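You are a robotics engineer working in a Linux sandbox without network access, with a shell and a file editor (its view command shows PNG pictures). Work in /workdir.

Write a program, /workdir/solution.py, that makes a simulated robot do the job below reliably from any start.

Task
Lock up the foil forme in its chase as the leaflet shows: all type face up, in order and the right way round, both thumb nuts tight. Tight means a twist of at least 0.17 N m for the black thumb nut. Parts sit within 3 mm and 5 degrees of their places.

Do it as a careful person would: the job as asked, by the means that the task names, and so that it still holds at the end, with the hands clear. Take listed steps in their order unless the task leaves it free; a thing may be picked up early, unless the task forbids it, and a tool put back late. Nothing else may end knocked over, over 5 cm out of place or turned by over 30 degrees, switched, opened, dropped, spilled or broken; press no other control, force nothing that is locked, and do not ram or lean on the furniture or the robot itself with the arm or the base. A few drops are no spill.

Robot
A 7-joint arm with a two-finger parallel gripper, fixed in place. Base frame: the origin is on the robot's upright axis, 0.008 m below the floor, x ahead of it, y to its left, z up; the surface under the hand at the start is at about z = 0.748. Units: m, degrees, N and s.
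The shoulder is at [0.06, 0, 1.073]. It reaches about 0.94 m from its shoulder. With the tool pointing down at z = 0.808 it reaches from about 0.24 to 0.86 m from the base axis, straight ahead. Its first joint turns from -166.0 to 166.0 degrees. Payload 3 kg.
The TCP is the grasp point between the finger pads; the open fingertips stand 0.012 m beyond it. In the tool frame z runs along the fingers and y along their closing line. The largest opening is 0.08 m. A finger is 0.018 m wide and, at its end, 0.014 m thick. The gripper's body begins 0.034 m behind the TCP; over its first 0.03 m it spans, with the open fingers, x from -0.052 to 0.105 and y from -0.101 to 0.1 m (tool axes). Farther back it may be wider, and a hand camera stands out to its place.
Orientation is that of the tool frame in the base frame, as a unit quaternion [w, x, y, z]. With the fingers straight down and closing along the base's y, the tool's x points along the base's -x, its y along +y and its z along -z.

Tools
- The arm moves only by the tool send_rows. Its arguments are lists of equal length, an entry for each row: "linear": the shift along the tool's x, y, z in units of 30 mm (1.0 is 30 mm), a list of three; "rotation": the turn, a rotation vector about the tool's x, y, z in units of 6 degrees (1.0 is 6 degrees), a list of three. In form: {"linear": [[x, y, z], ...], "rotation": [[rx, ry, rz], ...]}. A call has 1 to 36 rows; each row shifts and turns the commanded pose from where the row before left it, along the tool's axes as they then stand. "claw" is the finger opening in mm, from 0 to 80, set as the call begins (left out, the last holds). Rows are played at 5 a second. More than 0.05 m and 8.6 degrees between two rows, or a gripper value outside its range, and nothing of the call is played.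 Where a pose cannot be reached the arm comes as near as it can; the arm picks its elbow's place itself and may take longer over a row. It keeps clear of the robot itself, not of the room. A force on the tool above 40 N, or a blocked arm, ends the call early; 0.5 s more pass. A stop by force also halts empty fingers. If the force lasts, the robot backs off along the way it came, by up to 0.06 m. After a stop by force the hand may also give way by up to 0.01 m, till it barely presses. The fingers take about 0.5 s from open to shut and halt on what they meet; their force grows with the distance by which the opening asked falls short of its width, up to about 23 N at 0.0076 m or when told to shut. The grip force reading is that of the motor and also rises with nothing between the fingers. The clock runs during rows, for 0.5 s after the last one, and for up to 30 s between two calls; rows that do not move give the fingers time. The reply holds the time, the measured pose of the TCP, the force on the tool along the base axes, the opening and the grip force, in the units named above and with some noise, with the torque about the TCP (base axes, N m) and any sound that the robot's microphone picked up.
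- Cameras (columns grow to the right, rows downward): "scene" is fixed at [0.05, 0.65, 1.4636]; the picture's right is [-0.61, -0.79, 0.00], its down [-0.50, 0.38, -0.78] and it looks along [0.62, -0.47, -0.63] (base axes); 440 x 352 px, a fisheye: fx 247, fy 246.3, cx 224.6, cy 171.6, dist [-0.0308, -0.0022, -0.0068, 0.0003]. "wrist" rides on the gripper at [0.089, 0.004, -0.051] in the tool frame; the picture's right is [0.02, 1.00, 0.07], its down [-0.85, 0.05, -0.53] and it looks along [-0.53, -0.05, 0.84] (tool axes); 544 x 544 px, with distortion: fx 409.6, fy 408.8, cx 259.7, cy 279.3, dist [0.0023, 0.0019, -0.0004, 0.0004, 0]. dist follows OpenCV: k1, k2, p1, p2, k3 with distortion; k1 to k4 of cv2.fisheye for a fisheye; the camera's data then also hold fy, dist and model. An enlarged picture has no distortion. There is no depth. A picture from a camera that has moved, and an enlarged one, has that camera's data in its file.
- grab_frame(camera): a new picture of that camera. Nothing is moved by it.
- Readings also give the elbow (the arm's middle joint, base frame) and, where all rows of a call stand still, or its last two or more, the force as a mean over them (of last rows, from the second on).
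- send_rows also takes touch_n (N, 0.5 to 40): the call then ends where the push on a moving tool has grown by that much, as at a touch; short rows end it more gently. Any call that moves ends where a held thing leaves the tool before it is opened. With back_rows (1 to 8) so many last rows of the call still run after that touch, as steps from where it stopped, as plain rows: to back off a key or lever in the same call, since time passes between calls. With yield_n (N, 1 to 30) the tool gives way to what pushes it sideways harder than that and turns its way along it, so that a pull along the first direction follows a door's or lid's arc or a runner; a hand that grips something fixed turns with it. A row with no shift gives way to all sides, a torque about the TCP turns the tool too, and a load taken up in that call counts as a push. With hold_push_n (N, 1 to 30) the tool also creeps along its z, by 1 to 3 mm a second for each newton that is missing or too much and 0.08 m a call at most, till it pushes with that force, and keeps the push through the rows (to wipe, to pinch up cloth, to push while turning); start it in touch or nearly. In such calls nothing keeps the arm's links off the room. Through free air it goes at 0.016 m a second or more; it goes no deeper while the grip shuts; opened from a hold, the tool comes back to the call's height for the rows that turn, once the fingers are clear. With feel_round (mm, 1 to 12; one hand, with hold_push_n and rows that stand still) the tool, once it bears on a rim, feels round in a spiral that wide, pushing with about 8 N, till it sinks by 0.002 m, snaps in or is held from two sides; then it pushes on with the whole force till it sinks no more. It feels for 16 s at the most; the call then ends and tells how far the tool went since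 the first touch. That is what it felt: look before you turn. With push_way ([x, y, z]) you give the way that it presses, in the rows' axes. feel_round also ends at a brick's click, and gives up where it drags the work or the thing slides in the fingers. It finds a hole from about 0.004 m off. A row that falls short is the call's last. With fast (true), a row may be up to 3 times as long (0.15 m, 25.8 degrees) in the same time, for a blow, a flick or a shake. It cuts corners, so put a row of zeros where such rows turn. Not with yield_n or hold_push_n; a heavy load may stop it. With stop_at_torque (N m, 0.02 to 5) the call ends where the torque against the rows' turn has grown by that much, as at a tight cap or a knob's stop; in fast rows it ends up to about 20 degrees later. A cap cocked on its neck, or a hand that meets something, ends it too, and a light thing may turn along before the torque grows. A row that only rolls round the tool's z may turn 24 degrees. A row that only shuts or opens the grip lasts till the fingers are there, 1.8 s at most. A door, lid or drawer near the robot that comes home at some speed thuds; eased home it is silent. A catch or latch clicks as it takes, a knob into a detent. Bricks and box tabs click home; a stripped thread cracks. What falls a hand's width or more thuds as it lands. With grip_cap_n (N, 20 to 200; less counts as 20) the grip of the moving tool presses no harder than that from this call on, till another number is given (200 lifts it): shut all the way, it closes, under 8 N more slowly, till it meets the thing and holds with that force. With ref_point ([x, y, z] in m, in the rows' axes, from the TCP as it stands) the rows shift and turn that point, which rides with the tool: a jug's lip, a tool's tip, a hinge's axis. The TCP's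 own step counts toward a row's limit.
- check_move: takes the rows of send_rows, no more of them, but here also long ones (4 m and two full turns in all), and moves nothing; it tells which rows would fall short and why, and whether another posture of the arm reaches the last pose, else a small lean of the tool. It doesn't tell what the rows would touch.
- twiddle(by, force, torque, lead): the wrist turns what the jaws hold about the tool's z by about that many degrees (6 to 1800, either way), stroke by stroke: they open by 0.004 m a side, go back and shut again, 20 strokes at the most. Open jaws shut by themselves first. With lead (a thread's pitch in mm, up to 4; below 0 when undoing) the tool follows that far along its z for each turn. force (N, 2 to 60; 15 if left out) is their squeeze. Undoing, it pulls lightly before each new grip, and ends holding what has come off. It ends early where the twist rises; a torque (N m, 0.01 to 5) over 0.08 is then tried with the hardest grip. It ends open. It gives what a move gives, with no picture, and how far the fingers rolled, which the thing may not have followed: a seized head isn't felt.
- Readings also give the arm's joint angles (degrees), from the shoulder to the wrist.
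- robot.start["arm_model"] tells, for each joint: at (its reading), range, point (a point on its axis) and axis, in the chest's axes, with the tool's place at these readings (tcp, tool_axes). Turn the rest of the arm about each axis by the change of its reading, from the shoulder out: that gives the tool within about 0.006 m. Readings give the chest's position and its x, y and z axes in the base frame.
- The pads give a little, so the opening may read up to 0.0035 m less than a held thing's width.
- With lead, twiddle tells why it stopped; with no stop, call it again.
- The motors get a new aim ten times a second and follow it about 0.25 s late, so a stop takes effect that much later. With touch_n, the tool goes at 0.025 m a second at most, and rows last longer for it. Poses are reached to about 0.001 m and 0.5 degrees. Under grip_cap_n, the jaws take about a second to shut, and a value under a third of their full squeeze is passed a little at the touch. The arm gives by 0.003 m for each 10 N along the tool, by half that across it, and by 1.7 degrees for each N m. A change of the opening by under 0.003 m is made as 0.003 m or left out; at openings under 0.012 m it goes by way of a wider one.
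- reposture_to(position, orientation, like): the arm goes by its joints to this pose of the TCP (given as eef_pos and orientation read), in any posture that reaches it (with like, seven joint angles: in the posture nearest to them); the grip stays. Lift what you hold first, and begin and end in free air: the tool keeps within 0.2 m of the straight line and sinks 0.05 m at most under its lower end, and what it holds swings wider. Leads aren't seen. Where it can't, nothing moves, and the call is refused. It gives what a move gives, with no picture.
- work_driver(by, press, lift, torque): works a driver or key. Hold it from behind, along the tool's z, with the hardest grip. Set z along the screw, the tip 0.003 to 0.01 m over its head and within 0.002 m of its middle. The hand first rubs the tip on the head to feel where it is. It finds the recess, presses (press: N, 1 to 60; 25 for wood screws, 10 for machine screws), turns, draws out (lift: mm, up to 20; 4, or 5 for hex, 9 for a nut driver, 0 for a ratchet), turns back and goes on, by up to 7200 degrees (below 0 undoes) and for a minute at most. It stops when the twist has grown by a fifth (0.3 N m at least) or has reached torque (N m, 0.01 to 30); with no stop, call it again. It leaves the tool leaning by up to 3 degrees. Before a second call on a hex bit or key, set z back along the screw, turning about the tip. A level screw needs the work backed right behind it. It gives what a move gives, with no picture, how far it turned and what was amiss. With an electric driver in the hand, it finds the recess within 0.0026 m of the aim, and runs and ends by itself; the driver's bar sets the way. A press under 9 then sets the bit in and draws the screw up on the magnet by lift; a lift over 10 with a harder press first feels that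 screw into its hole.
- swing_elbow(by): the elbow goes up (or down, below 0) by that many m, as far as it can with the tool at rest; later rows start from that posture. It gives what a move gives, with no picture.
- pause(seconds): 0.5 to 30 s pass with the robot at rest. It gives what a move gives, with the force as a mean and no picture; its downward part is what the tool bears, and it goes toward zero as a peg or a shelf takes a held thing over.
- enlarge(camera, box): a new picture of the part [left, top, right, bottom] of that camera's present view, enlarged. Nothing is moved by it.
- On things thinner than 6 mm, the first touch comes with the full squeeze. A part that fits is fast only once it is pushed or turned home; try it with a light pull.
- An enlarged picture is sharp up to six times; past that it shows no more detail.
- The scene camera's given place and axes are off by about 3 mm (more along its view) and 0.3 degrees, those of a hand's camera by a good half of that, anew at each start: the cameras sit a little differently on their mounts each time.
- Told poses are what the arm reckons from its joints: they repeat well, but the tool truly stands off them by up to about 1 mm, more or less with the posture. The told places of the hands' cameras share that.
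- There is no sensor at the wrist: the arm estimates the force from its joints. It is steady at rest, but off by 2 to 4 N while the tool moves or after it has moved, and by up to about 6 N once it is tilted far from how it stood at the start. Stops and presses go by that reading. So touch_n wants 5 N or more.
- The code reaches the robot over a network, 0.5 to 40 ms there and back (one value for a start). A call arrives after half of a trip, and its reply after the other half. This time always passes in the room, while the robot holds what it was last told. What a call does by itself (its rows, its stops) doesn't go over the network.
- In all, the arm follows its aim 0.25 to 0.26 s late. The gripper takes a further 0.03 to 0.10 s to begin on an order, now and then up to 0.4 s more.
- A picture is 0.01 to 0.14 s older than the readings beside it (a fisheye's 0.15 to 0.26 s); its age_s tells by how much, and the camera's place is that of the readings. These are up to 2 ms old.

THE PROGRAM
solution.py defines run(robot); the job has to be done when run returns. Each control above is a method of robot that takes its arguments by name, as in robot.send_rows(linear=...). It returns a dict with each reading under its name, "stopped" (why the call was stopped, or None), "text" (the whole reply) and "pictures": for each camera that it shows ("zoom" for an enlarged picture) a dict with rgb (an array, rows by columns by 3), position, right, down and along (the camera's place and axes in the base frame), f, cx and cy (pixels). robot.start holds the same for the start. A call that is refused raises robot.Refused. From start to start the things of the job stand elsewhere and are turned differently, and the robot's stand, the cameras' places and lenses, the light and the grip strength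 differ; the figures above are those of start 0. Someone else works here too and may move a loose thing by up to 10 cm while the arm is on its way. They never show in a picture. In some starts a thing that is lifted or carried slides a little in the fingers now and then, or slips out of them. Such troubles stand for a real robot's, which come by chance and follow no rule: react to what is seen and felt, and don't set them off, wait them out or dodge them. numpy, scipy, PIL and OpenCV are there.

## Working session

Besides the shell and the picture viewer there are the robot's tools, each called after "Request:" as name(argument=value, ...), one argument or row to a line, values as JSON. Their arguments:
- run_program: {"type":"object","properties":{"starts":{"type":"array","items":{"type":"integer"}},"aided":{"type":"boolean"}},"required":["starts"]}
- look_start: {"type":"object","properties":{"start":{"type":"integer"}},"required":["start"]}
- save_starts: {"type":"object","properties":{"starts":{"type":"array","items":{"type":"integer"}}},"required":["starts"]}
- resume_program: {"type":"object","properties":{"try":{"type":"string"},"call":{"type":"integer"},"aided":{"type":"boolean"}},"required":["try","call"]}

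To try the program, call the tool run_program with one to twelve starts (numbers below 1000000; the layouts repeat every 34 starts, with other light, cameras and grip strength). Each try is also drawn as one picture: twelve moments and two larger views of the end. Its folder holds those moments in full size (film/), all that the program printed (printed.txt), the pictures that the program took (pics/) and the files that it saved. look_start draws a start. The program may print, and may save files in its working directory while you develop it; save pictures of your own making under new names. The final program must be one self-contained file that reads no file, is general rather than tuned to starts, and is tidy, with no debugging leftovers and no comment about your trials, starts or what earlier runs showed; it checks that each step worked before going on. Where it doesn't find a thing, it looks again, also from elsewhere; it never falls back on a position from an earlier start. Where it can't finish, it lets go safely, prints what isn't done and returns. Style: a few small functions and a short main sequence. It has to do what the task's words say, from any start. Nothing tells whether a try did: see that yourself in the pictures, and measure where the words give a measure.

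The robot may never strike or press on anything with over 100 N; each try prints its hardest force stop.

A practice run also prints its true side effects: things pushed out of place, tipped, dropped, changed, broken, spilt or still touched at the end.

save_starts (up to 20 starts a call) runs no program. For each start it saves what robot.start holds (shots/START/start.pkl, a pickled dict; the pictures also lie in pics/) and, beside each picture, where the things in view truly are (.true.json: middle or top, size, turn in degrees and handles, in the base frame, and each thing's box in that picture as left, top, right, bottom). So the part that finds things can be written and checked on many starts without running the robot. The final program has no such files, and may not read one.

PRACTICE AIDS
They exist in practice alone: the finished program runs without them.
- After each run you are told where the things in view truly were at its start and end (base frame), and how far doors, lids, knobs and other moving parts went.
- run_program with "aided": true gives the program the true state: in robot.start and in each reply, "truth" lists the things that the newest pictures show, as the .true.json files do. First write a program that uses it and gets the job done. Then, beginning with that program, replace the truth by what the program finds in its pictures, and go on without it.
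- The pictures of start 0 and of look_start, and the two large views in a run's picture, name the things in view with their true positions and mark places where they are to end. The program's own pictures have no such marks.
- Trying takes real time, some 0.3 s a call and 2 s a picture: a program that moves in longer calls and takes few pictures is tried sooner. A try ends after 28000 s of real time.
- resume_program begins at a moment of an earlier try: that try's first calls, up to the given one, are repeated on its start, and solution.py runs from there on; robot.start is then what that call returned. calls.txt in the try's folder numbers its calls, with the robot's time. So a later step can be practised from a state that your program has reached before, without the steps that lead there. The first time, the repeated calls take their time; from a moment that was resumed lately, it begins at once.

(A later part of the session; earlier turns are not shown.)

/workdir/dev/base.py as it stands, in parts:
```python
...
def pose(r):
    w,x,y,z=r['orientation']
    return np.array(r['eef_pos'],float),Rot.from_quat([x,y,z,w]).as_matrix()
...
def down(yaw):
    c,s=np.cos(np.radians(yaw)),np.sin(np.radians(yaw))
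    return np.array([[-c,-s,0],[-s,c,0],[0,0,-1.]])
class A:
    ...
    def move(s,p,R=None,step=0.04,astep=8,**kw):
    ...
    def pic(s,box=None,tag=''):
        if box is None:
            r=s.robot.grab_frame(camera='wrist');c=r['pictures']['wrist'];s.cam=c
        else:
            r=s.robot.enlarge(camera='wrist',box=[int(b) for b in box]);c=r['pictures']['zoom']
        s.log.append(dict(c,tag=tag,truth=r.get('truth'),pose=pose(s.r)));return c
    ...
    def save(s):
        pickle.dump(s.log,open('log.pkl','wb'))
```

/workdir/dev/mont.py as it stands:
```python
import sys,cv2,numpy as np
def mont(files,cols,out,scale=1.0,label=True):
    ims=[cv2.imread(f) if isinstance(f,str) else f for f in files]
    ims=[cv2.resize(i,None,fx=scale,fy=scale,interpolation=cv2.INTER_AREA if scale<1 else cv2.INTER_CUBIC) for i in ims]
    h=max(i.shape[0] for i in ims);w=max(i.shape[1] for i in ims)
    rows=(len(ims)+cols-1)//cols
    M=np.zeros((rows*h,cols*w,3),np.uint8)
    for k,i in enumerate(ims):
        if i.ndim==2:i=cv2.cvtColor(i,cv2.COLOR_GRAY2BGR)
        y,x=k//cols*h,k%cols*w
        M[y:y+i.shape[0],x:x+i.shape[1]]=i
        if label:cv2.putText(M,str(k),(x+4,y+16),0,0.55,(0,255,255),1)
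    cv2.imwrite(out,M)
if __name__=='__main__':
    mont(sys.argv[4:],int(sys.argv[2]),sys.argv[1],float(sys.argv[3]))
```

View /workdir/v/m.png

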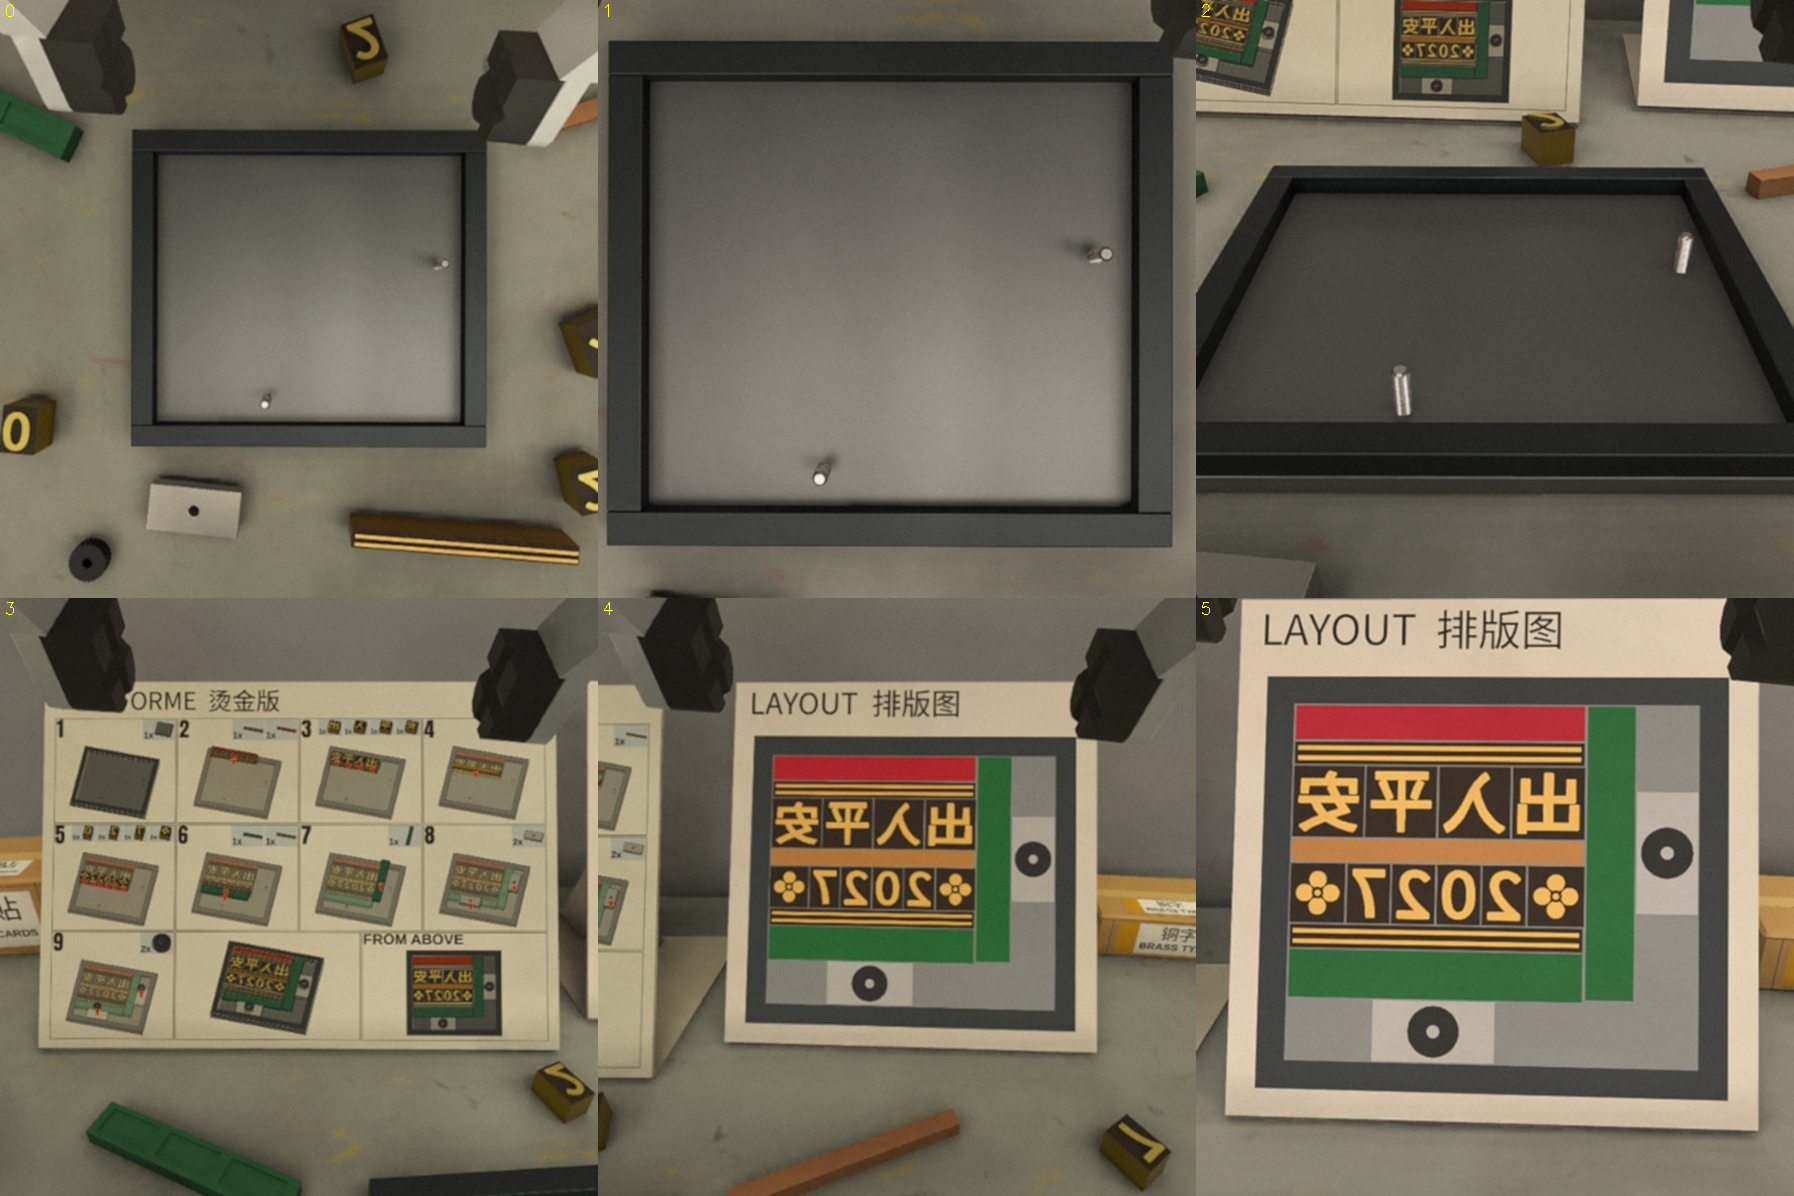

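View /workdir/v/m2.png

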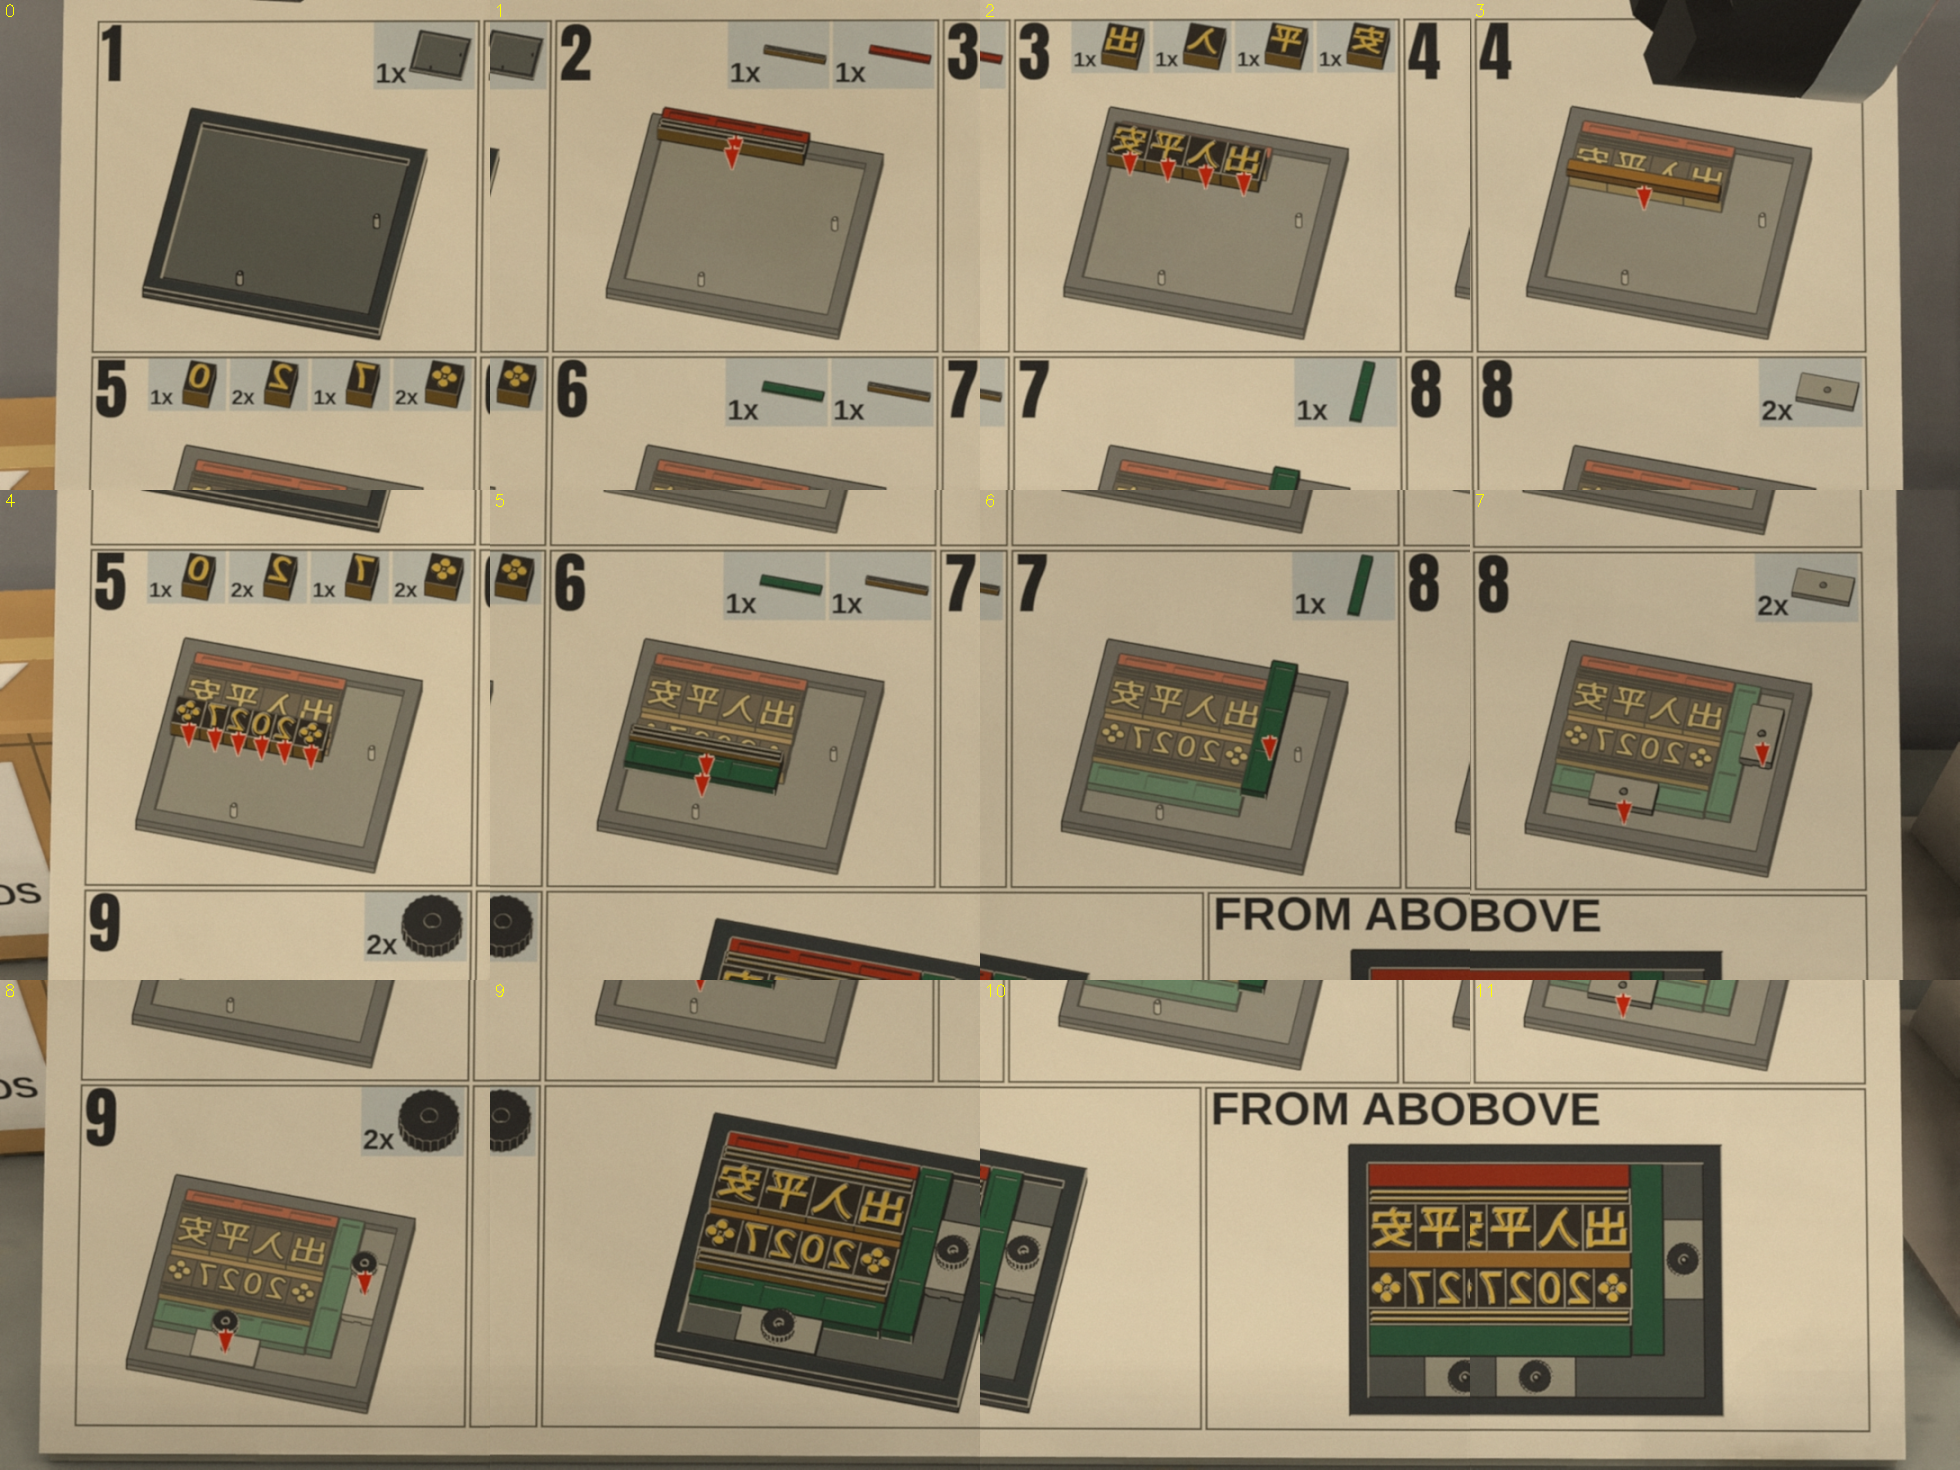

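```bash
cd /workdir; cat > dev/geo.py <<'E'
import numpy as np,cv2
def proj(c,P):
    d=np.asarray(P,float)-c['position'];z=d@c['along']
    x=(d@c['right'])/z;y=(d@c['down'])/z
    if 'dist' in c:
        k1,k2,p1,p2,k3=c['dist'];r=x*x+y*y;g=1+k1*r+k2*r*r+k3*r**3
        x,y=x*g+2*p1*x*y+p2*(r+2*x*x),y*g+p1*(r+2*y*y)+2*p2*x*y
    return np.stack([c['cx']+c['f']*x,c['cy']+c.get('fy',c['f'])*y],-1)
def ray(c,u,v):
    r=(u-c['cx'])/c['f']*c['right']+(v-c['cy'])/c.get('fy',c['f'])*c['down']+c['along'];return r/np.linalg.norm(r)
def tri(obs):
    A=np.zeros((3,3));b=np.zeros(3)
    for c,u,v in obs:
        r=ray(c,u,v);M=np.eye(3)-np.outer(r,r);A+=M;b+=M@c['position']
    return np.linalg.solve(A,b)
def hit(c,u,v,z):
    r=ray(c,u,v);return c['position']+r*(z-c['position'][2])/r[2]
def Rz(d):
    c,s=np.cos(np.radians(d)),np.sin(np.radians(d));return np.array([[c,-s,0],[s,c,0],[0,0,1]])
def ortho(c,P,yaw,w,h,res):
    x=(np.arange(int(round(w/res)))+.5)*res-w/2;y=h/2-(np.arange(int(round(h/res)))+.5)*res
    X,Y=np.meshgrid(x,y);G=np.stack([X,Y,0*X],-1)@Rz(yaw).T+P
    uv=proj(c,G).astype(np.float32)
    return cv2.remap(c['rgb'],uv[...,0],uv[...,1],cv2.INTER_CUBIC)
E
python3 - <<'E'
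import pickle,cv2,sys,numpy as np
sys.path.insert(0,'dev');from mont import mont;from geo import *
np.set_printoptions(precision=1,suppress=True)
L=pickle.load(open('runs/004_start0/log.pkl','rb'))
def px(x,y,col,row): return 543-((x-598*col+.5)/1.1-.5),543-((y-598*row+.5)/1.1-.5)
ch=np.array([0.563,0.357,0.748])
for n,a,b in(('outer TL',(609,41),(1276,166)),('outer TR',(1171,41),(1703,168)),('inner TL',(643,75),(1293,178)),('inner TR',(1137,75),(1684,180)),('floor TL',(650,82),(1297,193)),('floor TR',(1131,82),(1682,195)),('stud B top',(819,478),(1401,369)),('stud R top',(1106,254),(1686,235)),('stud B foot',(823,467),(1403,412))):
    print(n,(tri([(L[1],*px(*a,1,0)),(L[3],*px(*b,2,0))])-ch)@Rz(-51)*1e3)
im=L[18]['rgb'][::-1,::-1,::-1].copy()
src=np.float32([[(1268-1196)/1.1,(677-598)/1.1],[(1729-1196)/1.1,(678-598)/1.1],[(1728-1196)/1.1,(1100-598)/1.1],[(1255-1196)/1.1,(1087-598)/1.1]])
H=cv2.getPerspectiveTransform(src,np.float32([[50,50],[50+228*5,50],[50+228*5,50+204*5],[50,50+204*5]]))
w=cv2.warpPerspective(im,H,(1240,1120),flags=cv2.INTER_CUBIC)
g=w.astype(float)
from scipy.signal import find_peaks
def edges(line,off,sg):
    d=np.linalg.norm(np.gradient(line,axis=0),axis=1);p,_=find_peaks(d,height=5,distance=3);print(sg*((p-50)/5-off))
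edges(g[:,300:304].mean(1),102,-1);edges(g[:,900:904].mean(1),102,-1);edges(g[:,1030:1040].mean(1),102,-1)
edges(g[160:170].mean(0),114,1);edges(g[970:980].mean(0),114,1);edges(g[445:450].mean(0),114,1);edges(g[526:530].mean(0),114,1)
L3=L[3]['rgb'][::-1,::-1,::-1]
cv2.imwrite('v/m.png',cv2.resize((np.clip(L3/110.,0,1)**.6*255).astype(np.uint8)[130:480],None,fx=2.5,fy=2.5,interpolation=cv2.INTER_CUBIC))
E
```

```text
outer TL [-114.6  103.1   15.9]
outer TR [110.9 103.4  15.4]
inner TL [-101.9   89.5   15.3]
inner TR [97.7 89.8 14.9]
floor TL [-101.5   89.2    7.1]
floor TR [98.  89.5  6.5]
stud B top [-29.5 -70.3  24.7]
stud R top [81.9 17.1 24.3]
stud B foot [-30.  -70.4   5.9]
[ 102.6   89.    87.6   70.8   69.8   67.6   65.2   62.6   60.4   58.6
   57.2   21.8   20.8    9.8    8.6    7.6    6.2   -5.4   -6.6   -8.
   -8.8  -20.6  -21.6  -23.8  -26.   -28.6  -30.8  -32.8  -34.   -57.2
  -88.2 -102. ]
[ 102.4   88.8   87.6  -56.   -88.2 -102. ]
[ 102.4   88.6   45.6   28.    18.8   13.     3.6  -14.   -88.2 -102.2]
[-114.6 -100.6  -99.2   44.    45.6   68.8  100.   113.8]
[-114.4 -100.4  -57.4  -35.4  -34.8  -34.2  -21.4  -20.2    2.2   99.6
  113.6]
[-114.4 -100.6  -99.6  -64.4  -63.2  -28.2  -26.8    8.2    9.4   44.6
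   45.8   69.    69.6   74.    95.    99.8  113.8]
[-114.4 -100.6  -99.6  -72.6  -71.4  -68.8  -53.   -50.4  -49.2  -40.
  -36.2  -28.2  -27.   -18.8  -15.2  -14.6  -13.4   -6.    -4.8    4.8
    7.8    8.6    9.2   15.2   16.2   17.6   44.4   45.8   68.8   69.8
   76.6   92.4   93.    99.8  113.6]
```

View /workdir/v/m.png

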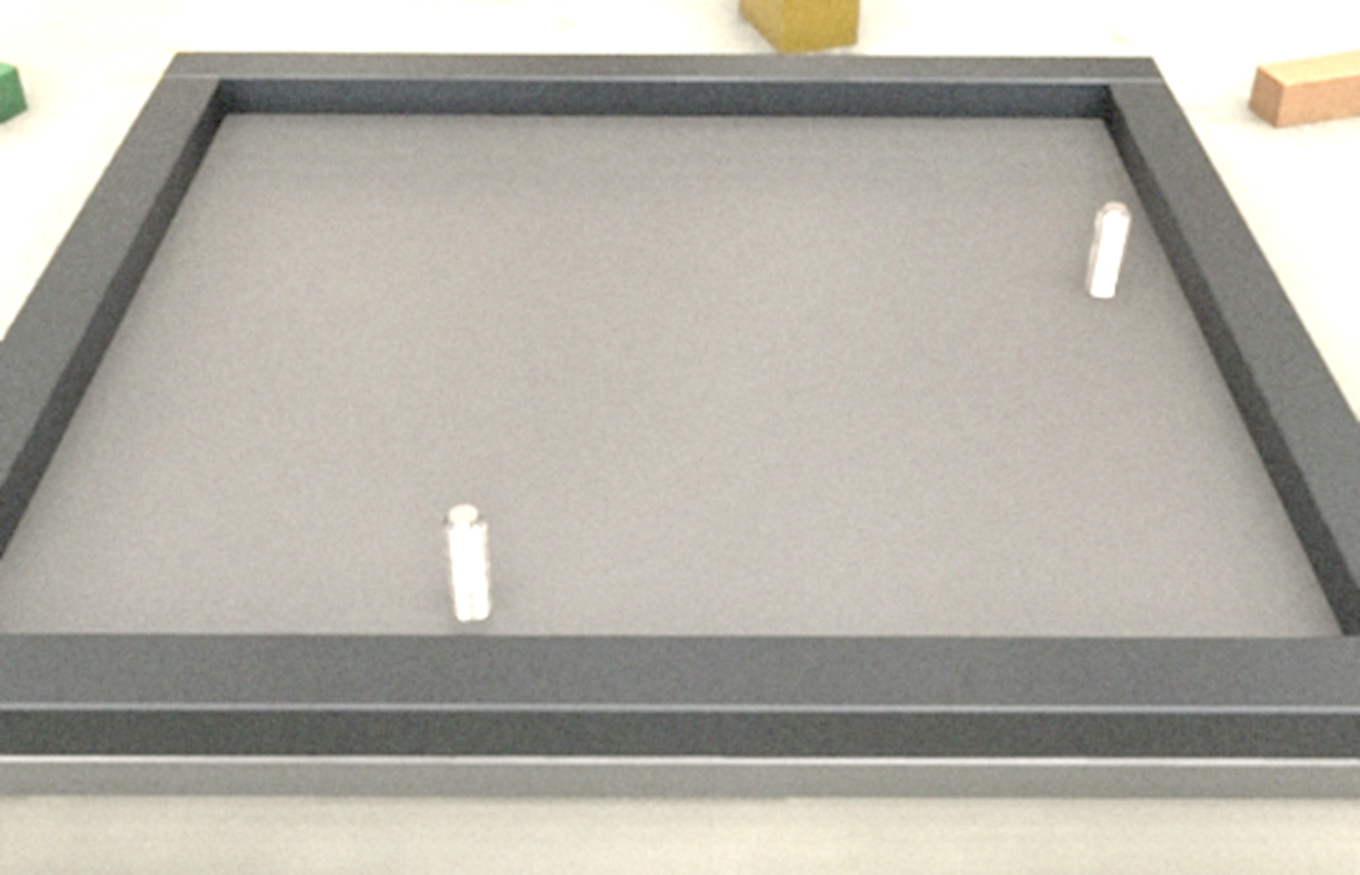

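```bash
cd /workdir
cp dev/base.py solution.py; cat >> solution.py <<'E'
def run(robot):
    np.set_printoptions(precision=2,suppress=True)
    a=A(robot)
    a.move([0.62,0.06,0.85],down(0),claw=0)
    P,R=pose(a.r)
    def rows(l,n=1,rot=(0,0,0),z=0,**k):
        a.r=robot.send_rows(linear=[[x/30 for x in l]]*n+[[0,0,0]]*z,rotation=[[x/6 for x in rot]]*n+[[0,0,0]]*z,**k);p,Q=pose(a.r)
        print(l,n,rot,k,'t',a.r['t'],R.T@(p-P)*1e3,np.degrees(Rot.from_matrix(R.T@Q).as_rotvec()),a.r['force'],a.r.get('mean force'),a.r['stopped'])
    rows([0,0,0],3);rows([0,0,0],3)
    for i in range(2):
        rows([20,0,0]);rows([-20,0,0])
    for i in range(5):rows([0.3,0,0])
    for i in range(5):rows([0,0.3,0])
    for i in range(5):rows([0,-0.3,0])
    rows([0,40,0],3);rows([0,0,0],2);rows([0,-40,0],3);rows([0,0,0],2)
    rows([0,0,0],4,rot=(0,0,20));rows([0,0,0],2);rows([0,0,0],4,rot=(0,0,-20));rows([0,0,0],2)
    rows([0,0,0],1,rot=(0,0,.3));rows([0,0,0],1,rot=(0,0,.3));rows([0,0,0],1,rot=(0,0,.3))
    rows([0,0,40],2)
    rows([0,0,0.5],36,touch_n=6);print(a.r['text'])
    rows([0,0,0],2)
    for i in range(4):rows([0,0,0.5],z=2)
    for i in range(10):rows([0,0,-0.5],z=2)
    print(a.r['eef_pos'])
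    rows([0,0,-30],2)
    print(robot.check_move(linear=[[-3,0,0]]*4,rotation=[[0,0,0]]*4))
    print(robot.check_move(linear=[[-1,0,0]]*2,rotation=[[0,0,0]]*2))
    r=robot.reposture_to(position=[0.5,0.3,0.95],orientation=[0,0,1,0],like=[30,0,0,130,0,50,30]);print(r['text'])
E
```

```text
(no output)
```

Request:
run_program(
  starts=[0],
)

```text
start 0: the program ran to its end; ended at 54 s after 55 calls; force stops 0; side effects: none; picture: runs/005_start0/film.png
truly, at the start (base frame, m): steel chase middle [0.563, 0.357, 0.761], turned -51.0 degrees; red head furniture middle [0.762, -0.006, 0.754], turned -69.0 degrees; beech reglet middle [0.795, 0.272, 0.754], turned -33.0 degrees; green furniture middle [0.221, 0.766, 0.754], turned 96.0 degrees; green furniture middle [0.522, 0.61, 0.754], turned 104.0 degrees; brass rule middle [0.428, 0.738, 0.759], turned -111.0 degrees; brass rule middle [0.499, 0.178, 0.759], turned -55.0 degrees; peace character type middle [0.277, 0.485, 0.759], turned -17.0 degrees; level character type middle [0.742, 0.191, 0.759], turned 62.0 degrees; enter character type middle [0.658, 0.187, 0.759], turned 59.0 degrees; exit character type middle [0.298, 0.573, 0.759], turned 110.0 degrees; flower ornament middle [0.357, 0.622, 0.759], turned 134.0 degrees; figure seven type middle [0.899, 0.131, 0.759], turned 159.0 degrees; figure two type middle [0.707, 0.429, 0.759], turned 149.0 degrees; figure nought type middle [0.378, 0.443, 0.759], turned -56.0 degrees; figure two type middle [0.578, 0.138, 0.759], turned 143.0 degrees
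truly, at the end (base frame, m): steel chase middle [0.563, 0.357, 0.761], turned -51.0 degrees; red head furniture middle [0.762, -0.006, 0.754], turned -69.0 degrees; beech reglet middle [0.795, 0.272, 0.754], turned -33.0 degrees; green furniture middle [0.221, 0.766, 0.754], turned 96.0 degrees; green furniture middle [0.522, 0.61, 0.754], turned 104.0 degrees; brass rule middle [0.428, 0.738, 0.759], turned -111.0 degrees; brass rule middle [0.499, 0.178, 0.759], turned -55.0 degrees; peace character type middle [0.277, 0.485, 0.759], turned -17.0 degrees; level character type middle [0.742, 0.191, 0.759], turned 62.0 degrees; enter character type middle [0.658, 0.187, 0.759], turned 59.0 degrees; exit character type middle [0.298, 0.573, 0.759], turned 110.0 degrees; flower ornament middle [0.357, 0.622, 0.759], turned 134.0 degrees; figure seven type middle [0.899, 0.131, 0.759], turned 159.0 degrees; figure two type middle [0.707, 0.429, 0.759], turned 149.0 degrees; figure nought type middle [0.378, 0.443, 0.759], turned -56.0 degrees; figure two type middle [0.578, 0.138, 0.759], turned 143.0 degrees
1.0, -0.3] [0.22, 1.0, -0.19] None
[0, 0, 0.5] 1 (0, 0, 0) {} t 37.0 [ 1.2  0.1 90.9] [0.   0.   1.15] [-0.6, 0.9, 2.4] [-0.49, 0.95, 1.8] None
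[0, 0, 0.5] 1 (0, 0, 0) {} t 38.1 [ 1.2  0.1 90.9] [0.   0.   1.15] [-0.5, 0.9, 2.3] [-0.48, 0.96, 2.26] None
[0, 0, 0.5] 1 (0, 0, 0) {} t 39.3 [ 1.2  0.1 90.9] [0.   0.   1.15] [-1.4, 0.9, 4.6] [-1.33, 0.86, 4.37] None
[0, 0, 0.5] 1 (0, 0, 0) {} t 40.4 [ 1.2  0.1 90.9] [0.   0.   1.15] [-1.3, 0.9, 4.5] [-1.34, 0.84, 4.52] None
[0, 0, -0.5] 1 (0, 0, 0) {} t 41.5 [ 1.2  0.1 90.9] [0.   0.   1.15] [-1.4, 0.8, 4.5] [-1.33, 0.83, 4.52] None
[0, 0, -0.5] 1 (0, 0, 0) {} t 42.6 [ 1.2  0.1 90.9] [0.   0.   1.15] [-0.5, 1.0, 2.4] [-0.45, 0.94, 2.38] None
[0, 0, -0.5] 1 (0, 0, 0) {} t 43.7 [ 1.2  0.1 90.9] [0.   0.   1.15] [-0.4, 1.0, 2.4] [-0.46, 0.95, 2.43] None
[0, 0, -0.5] 1 (0, 0, 0) {} t 44.8 [ 1.3  0.1 90.9] [0.   0.   1.15] [0.2, 1.0, -0.3] [0.18, 0.98, -0.08] None
[0, 0, -0.5] 1 (0, 0, 0) {} t 46.0 [ 1.2  0.1 90.9] [0.   0.   1.15] [0.2, 1.0, -0.4] [0.22, 0.95, -0.36] None
[0, 0, -0.5] 1 (0, 0, 0) {} t 47.1 [ 1.2 -0.2 89.7] [0.   0.   1.15] [0.8, 0.3, 1.0] [0.76, 0.3, 1.05] None
[0, 0, -0.5] 1 (0, 0, 0) {} t 48.2 [ 1.2 -0.2 89.7] [0.   0.   1.15] [0.7, 0.3, 1.1] [0.76, 0.3, 1.04] None
[0, 0, -0.5] 1 (0, 0, 0) {} t 49.3 [ 1.3  0.2 88.7] [0.   0.   1.15] [0.8, -0.1, 0.8] [0.76, -0.1, 0.89] None
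[0, 0, -0.5] 1 (0, 0, 0) {} t 50.4 [ 1.3  0.1 88.7] [0.   0.   1.15] [0.8, -0.1, 0.8] [0.82, -0.13, 0.86] None
[0, 0, -0.5] 1 (0, 0, 0) {} t 51.5 [ 1.3 -0.2 87.9] [0.   0.   1.15] [0.9, 0.7, 0.1] [0.96, 0.64, 0.14] None
[0.6191, 0.0597, 0.7625]
[0, 0, -30] 2 (0, 0, 0) {} t 52.5 [ 1.6  0.  28. ] [ 0.   -0.11  1.15] [1.1, 0.2, -0.3] None None
{'stopped': None, 'text': 'would fall short: row 3, 4 (row 3: the arm is stretched; short by 0.025 m and 0.0 degrees; no clear posture reaches the last pose from here)', 'would fall short': 'row 3, 4 (row 3: the arm is stretched; short by 0.025 m and 0.0 degrees; no clear posture reaches the last pose from here)', 'pictures': {}}
{'stopped': None, 'text': 'every row is in reach', 'every row is in reach': '', 'pictures': {}}
t: 54.2
eef_pos: [0.4994, 0.3004, 0.9498]
orientation: [-0.002, 0.002, 1.0, -0.001]
force: [0.4, 0.7, -0.4]
torque: [-0.03, -0.1, -0.05]
gripper_width: 0.0
grasp_force: 18.3
joint angles: [32.6, 6.9, 1.8, 129.3, -0.3, 44.1, 34.7]
elbow: [0.1589, 0.0669, 1.377]
chest position: [-0.0001, 0.0001, 1.0729]
chest axes: [[1.0, 0.0001, 0.0], [-0.0001, 1.0, 0.0], [0.0, 0.0, 1.0]]
```

```bash
cd /workdir; head -c 6500 $(ls -d runs/* | tail -1)/printed.txt
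```

```text
move t 1.9 err [ 0.4 -0.1  0.4] [0. 0. 0.] None [4.6, 22.4, 1.4, 124.4, -1.0, 33.2, 6.8] [1.8, 0.3, -1.8] 0.0 18.1
[0, 0, 0] 3 (0, 0, 0) {} t 3.1 [ 0.3 -0.1  0.1] [ 0.   -0.11  0.  ] [1.7, 0.8, -1.3] [1.67, 0.75, -1.25] None
[0, 0, 0] 3 (0, 0, 0) {} t 4.2 [ 0.3 -0.1  0.1] [ 0.   -0.11  0.  ] [1.7, 0.8, -1.2] [1.69, 0.76, -1.24] None
[20, 0, 0] 1 (0, 0, 0) {} t 4.9 [19.8  0.1  0.8] [ 0.   -0.11  0.11] [0.8, 1.2, 0.4] None None
[-20, 0, 0] 1 (0, 0, 0) {} t 5.6 [-1.   0.1  0.1] [0. 0. 0.] [1.5, 1.6, -0.8] None None
[20, 0, 0] 1 (0, 0, 0) {} t 6.3 [20.3  0.1  0.9] [ 0.   -0.11  0.11] [0.4, 0.4, 1.1] None None
[-20, 0, 0] 1 (0, 0, 0) {} t 7.0 [-0.4  0.1  0.6] [0. 0. 0.] [1.6, 1.9, -0.1] None None
[0.3, 0, 0] 1 (0, 0, 0) {} t 7.8 [0.  0.4 0.9] [ 0.   -0.11  0.  ] [1.4, 1.7, 0.2] None None
[0.3, 0, 0] 1 (0, 0, 0) {} t 8.5 [0.  0.4 0.9] [ 0.   -0.11  0.  ] [1.4, 1.6, 0.1] None None
[0.3, 0, 0] 1 (0, 0, 0) {} t 9.2 [1.5 0.  0.9] [ 0.   -0.11  0.  ] [0.6, 1.3, 0.3] None None
[0.3, 0, 0] 1 (0, 0, 0) {} t 9.9 [1.4 0.  0.9] [ 0.   -0.11  0.  ] [0.7, 1.3, 0.3] None None
[0.3, 0, 0] 1 (0, 0, 0) {} t 10.6 [1.4 0.  0.9] [ 0.   -0.11  0.  ] [0.6, 1.3, 0.3] None None
[0, 0.3, 0] 1 (0, 0, 0) {} t 11.3 [1.4 0.  0.9] [ 0.   -0.11  0.  ] [0.7, 1.3, 0.2] None None
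[0, 0.3, 0] 1 (0, 0, 0) {} t 12.1 [1.4 0.  0.9] [ 0.   -0.11  0.  ] [0.6, 1.2, 0.3] None None
[0, 0.3, 0] 1 (0, 0, 0) {} t 12.8 [1.6 1.4 0.8] [ 0.   -0.11  0.  ] [0.6, 0.9, 0.0] None None
[0, 0.3, 0] 1 (0, 0, 0) {} t 13.5 [1.6 1.4 0.8] [ 0.   -0.11  0.  ] [0.6, 0.9, 0.0] None None
[0, 0.3, 0] 1 (0, 0, 0) {} t 14.2 [1.6 1.4 0.8] [ 0.   -0.11  0.  ] [0.6, 1.0, 0.0] None None
[0, -0.3, 0] 1 (0, 0, 0) {} t 14.9 [1.6 1.4 0.8] [ 0.   -0.11  0.  ] [0.5, 0.9, 0.0] None None
[0, -0.3, 0] 1 (0, 0, 0) {} t 15.6 [1.6 1.4 0.8] [ 0.   -0.11  0.  ] [0.6, 0.9, 0.0] None None
[0, -0.3, 0] 1 (0, 0, 0) {} t 16.4 [1.6 1.4 0.8] [ 0.   -0.11  0.  ] [0.6, 0.9, 0.0] None None
[0, -0.3, 0] 1 (0, 0, 0) {} t 17.1 [ 1.2 -0.2  0.8] [ 0.   -0.11  0.  ] [1.0, 0.6, 0.9] None None
[0, -0.3, 0] 1 (0, 0, 0) {} t 17.8 [ 1.2 -0.1  0.8] [ 0.   -0.11  0.  ] [1.0, 0.6, 0.9] None None
[0, 40, 0] 3 (0, 0, 0) {} t 18.9 [  1.3 119.9   0.2] [ 0.23 -0.11  0.11] [1.1, 1.5, 0.8] None None
[0, 0, 0] 2 (0, 0, 0) {} t 19.8 [  1.6 120.3   0.5] [ 0.   -0.11  0.  ] [-0.4, 1.6, -0.5] [-0.24, 1.67, -0.5] None
[0, -40, 0] 3 (0, 0, 0) {} t 20.9 [ 1.8 -0.2  0.2] [-0.23 -0.11  0.  ] [0.0, 0.5, 0.4] None None
[0, 0, 0] 2 (0, 0, 0) {} t 21.9 [1.6 0.  0.5] [ 0.   -0.11  0.11] [1.0, -1.1, -0.4] [0.95, -0.97, -0.44] None
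[0, 0, 0] 4 (0, 0, 20) {} t 23.2 [ 1.3 -0.5  0.3] [-0.12 -0.12 80.59] [1.2, -0.4, 1.3] None None
[0, 0, 0] 2 (0, 0, 0) {} t 24.1 [ 1.2 -0.1  0.5] [-0.12 -0.25 80.18] [1.1, 0.1, 1.2] [1.09, 0.05, 1.09] None
[0, 0, 0] 4 (0, 0, -20) {} t 25.4 [1.2 0.5 0.3] [ 0.   -0.11 -0.34] [0.0, -0.2, -0.4] None None
[0, 0, 0] 2 (0, 0, 0) {} t 26.3 [1.6 0.  0.6] [0.   0.   0.11] [-1.2, 0.0, -0.9] [-1.22, -0.06, -0.92] None
[0, 0, 0] 1 (0, 0, 0.3) {} t 27.0 [1.5 0.  0.6] [0.   0.   0.11] [-1.2, 0.0, -0.9] None None
[0, 0, 0] 1 (0, 0, 0.3) {} t 27.7 [1.6 0.  0.6] [0.   0.   0.57] [-0.6, 0.5, -0.7] None None
[0, 0, 0] 1 (0, 0, 0.3) {} t 28.5 [1.6 0.  0.6] [0.   0.   1.15] [-1.2, 0.0, -0.5] None None
[0, 0, 40] 2 (0, 0, 0) {} t 29.4 [ 0.7  0.1 79.6] [0.   0.   1.15] [1.2, -0.6, 0.0] None None
[0, 0, 0.5] 36 (0, 0, 0) {'touch_n': 6} t 35.0 [ 1.2  0.1 90.9] [0.   0.   1.15] [0.2, 1.0, 0.2] None stopped in row 26: the force on the tool changed by as much as was asked; the commanded pose now lies on the row's line, as far along as the tool got
t: 35.0
eef_pos: [0.6192, 0.06, 0.7595]
orientation: [0.0, 0.01, 1.0, 0.0]
force: [0.2, 1.0, 0.2]
torque: [-0.18, -0.07, 0.14]
gripper_width: 0.0
grasp_force: 18.4
joint angles: [5.1, 34.5, 0.9, 122.3, -1.3, 23.2, 8.1]
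elbow: [0.3061, 0.0232, 1.287]
joints allow a turn about the tool's z of: [150.0, -260.0]
chest position: [0.0, 0.0001, 1.0729]
chest axes: [[1.0, 0.0, 0.0], [0.0, 1.0, 0.0], [0.0, 0.0, 1.0]]
stopped in row 26: the force on the tool changed by as much as was asked; the commanded pose now lies on the row's line, as far along as the tool got
[0, 0, 0] 2 (0, 0, 0) {} t 35.9 [ 1.2  0.1 90.9] [0.   0.   1.15] [0.2, 1.0, -0.3] [0.22, 1.0, -0.19] None
[0, 0, 0.5] 1 (0, 0, 0) {} t 37.0 [ 1.2  0.1 90.9] [0.   0.   1.15] [-0.6, 0.9, 2.4] [-0.49, 0.95, 1.8] None
[0, 0, 0.5] 1 (0, 0, 0) {} t 38.1 [ 1.2  0.1 90.9] [0.   0.   1.15] [-0.5, 0.9, 2.3] [-0.48, 0.96, 2.26] None
[0, 0, 0.5] 1 (0, 0, 0) {} t 39.3 [ 1.2  0.1 90.9] [0.   0.   1.15] [-1.4, 0.9, 4.6] [-1.33, 0.86, 4.37] None
[0, 0, 0.5] 1 (0, 0, 0) {} t 40.4 [ 1.2  0.1 90.9] [0.   0.   1.15] [-1.3, 0.9, 4.5] [-1.34, 0.84, 4.52] None
[0, 0, -0.5] 1 (0, 0, 0) {} t 41.5 [ 1.2  0.1 90.9] [0.   0.   1.15] [-1.4, 0.8, 4.5] [-1.33, 0.83, 4.52] None
[0, 0, -0.5] 1 (0, 0, 0) {} t 42.6 [ 1.2  0.1 90.9] [0.   0.   1.15] [-0.5, 1.0, 2.4] [-0.45, 0.94, 2.38] None
[0, 0, -0.5] 1 (0, 0, 0) {} t 43.7 [ 1.2  0.1 90.9] [0.   0.   1.15] [-0.4, 1.0, 2.4] [-0.46, 0.95, 2.43] None
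[0, 0, -0.5] 1 (0, 0, 0) {} t 44.8 [ 1.3  0.1 90.9] [0.   0.   1.15] [0.2, 1.0, -0.3] [0.18, 0.98, -0.08] None
[0, 0, -0.5] 1 (0, 0, 0) {} t 46.0 [ 1.2  0.1 90.9] [0.   0.   1.15] [0.2, 1.0, -0.4] [0.22, 0.95, -0.36] None
[0, 0, -0.5] 1 (0, 0, 0) {} t 47.1 [ 1.2 -0.2 89.7] [0.   0.   1.15] [0.8, 0.3, 1.0] [0.76, 0.3, 1.05] None
[0, 0, -0.5] 1 (0, 0, 0) {} t 48.2 [ 1.2 -0.2 89.7] [0.   0.   1.15] [0.7, 0.3, 1.1] [0.76, 0.3, 1.04] None
[0, 0, -0.5] 1 (0, 0, 0) {} t 49.3 [ 1.3  0.2 88.7] [0.   0.   1.15] [0.8, -0.1, 0.8] [0.76, -0.1, 0.89] None
[0, 0, -0.5] 1 (0, 0, 0) {} t 50.4 [ 1.3  0.1 88.7] [0.   0.   1.15] [0.8, -0.1, 0.8] [0.82, -0.13, 0.86] None
[0, 0, -0.5] 1 (0, 0, 0) {} t 51.5 [ 1.3 -0.2 87.9] [0.   0.   1.15] [0.9, 0.7, 0.1] [0.96, 0.64, 0.14] None
[0.6191, 0.0597, 0.7625]
[0, 0, -30] 2 (0, 0, 0) {} t 52.5 [ 1.6  0.  28. ] [ 0.   -0.11  1.15] [1.1, 0.2, -0.3] None None
{'stopped': None, 'text': 'would fall short: row 3, 4 (row 3: the arm is stretched; short by 0.025 m and 0.0 degrees; no clear posture reaches the last pose from here)', 'would fall short': 'row 3, 4 (row 3: the arm is stretched; short by 0.025 m and 0.0 degrees; no clear posture reaches the last pose from here)', 'pictures': {}}
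{'stopped': None, 'text': 'every row is in reach', 'every row is in reach': '', 'pictures': {}}
t: 54.2
eef_pos: [0.4994, 0.3004, 0.9498]
orientation: [-0.002, 0.002, 1.0, -0.001]
force: [0.4, 0.7, -0.4]
torque: [-0.03, -0.1, -0.05]
gripper_width: 0.0
grasp_force
```

```bash
cd /workdir
cp dev/base.py solution.py; cat >> solution.py <<'E'
def run(robot):
    a=A(robot)
    for az in range(-100,121,20):
        h=np.array([np.cos(np.radians(az)),np.sin(np.radians(az)),0])
        R=down(az)@Rot.from_euler('y',-12,degrees=True).as_matrix()
        p=np.array([0.06,0,1.14])+0.56*h
        if az==-100:
            a.move(pose(a.r)[0]*[1,1,0]+[0,0,1.14])
            p0=pose(a.r)[0];a0=np.degrees(np.arctan2(p0[1],p0[0]-.06))
            for b in np.linspace(a0,-100,5):
                x,y,z,w=Rot.from_matrix(down(b)@Rot.from_euler('y',-12,degrees=True).as_matrix()).as_quat()
                a.r=robot.reposture_to(position=[0.06+.56*np.cos(np.radians(b)),.56*np.sin(np.radians(b)),1.14],orientation=[w,x,y,z],like=[b,0,0,100,0,90,0])
        a.move(p,R);a.r=robot.pause(seconds=0.5);a.pic(tag='survey')
    a.save()
E
```

```text
(no output)
```

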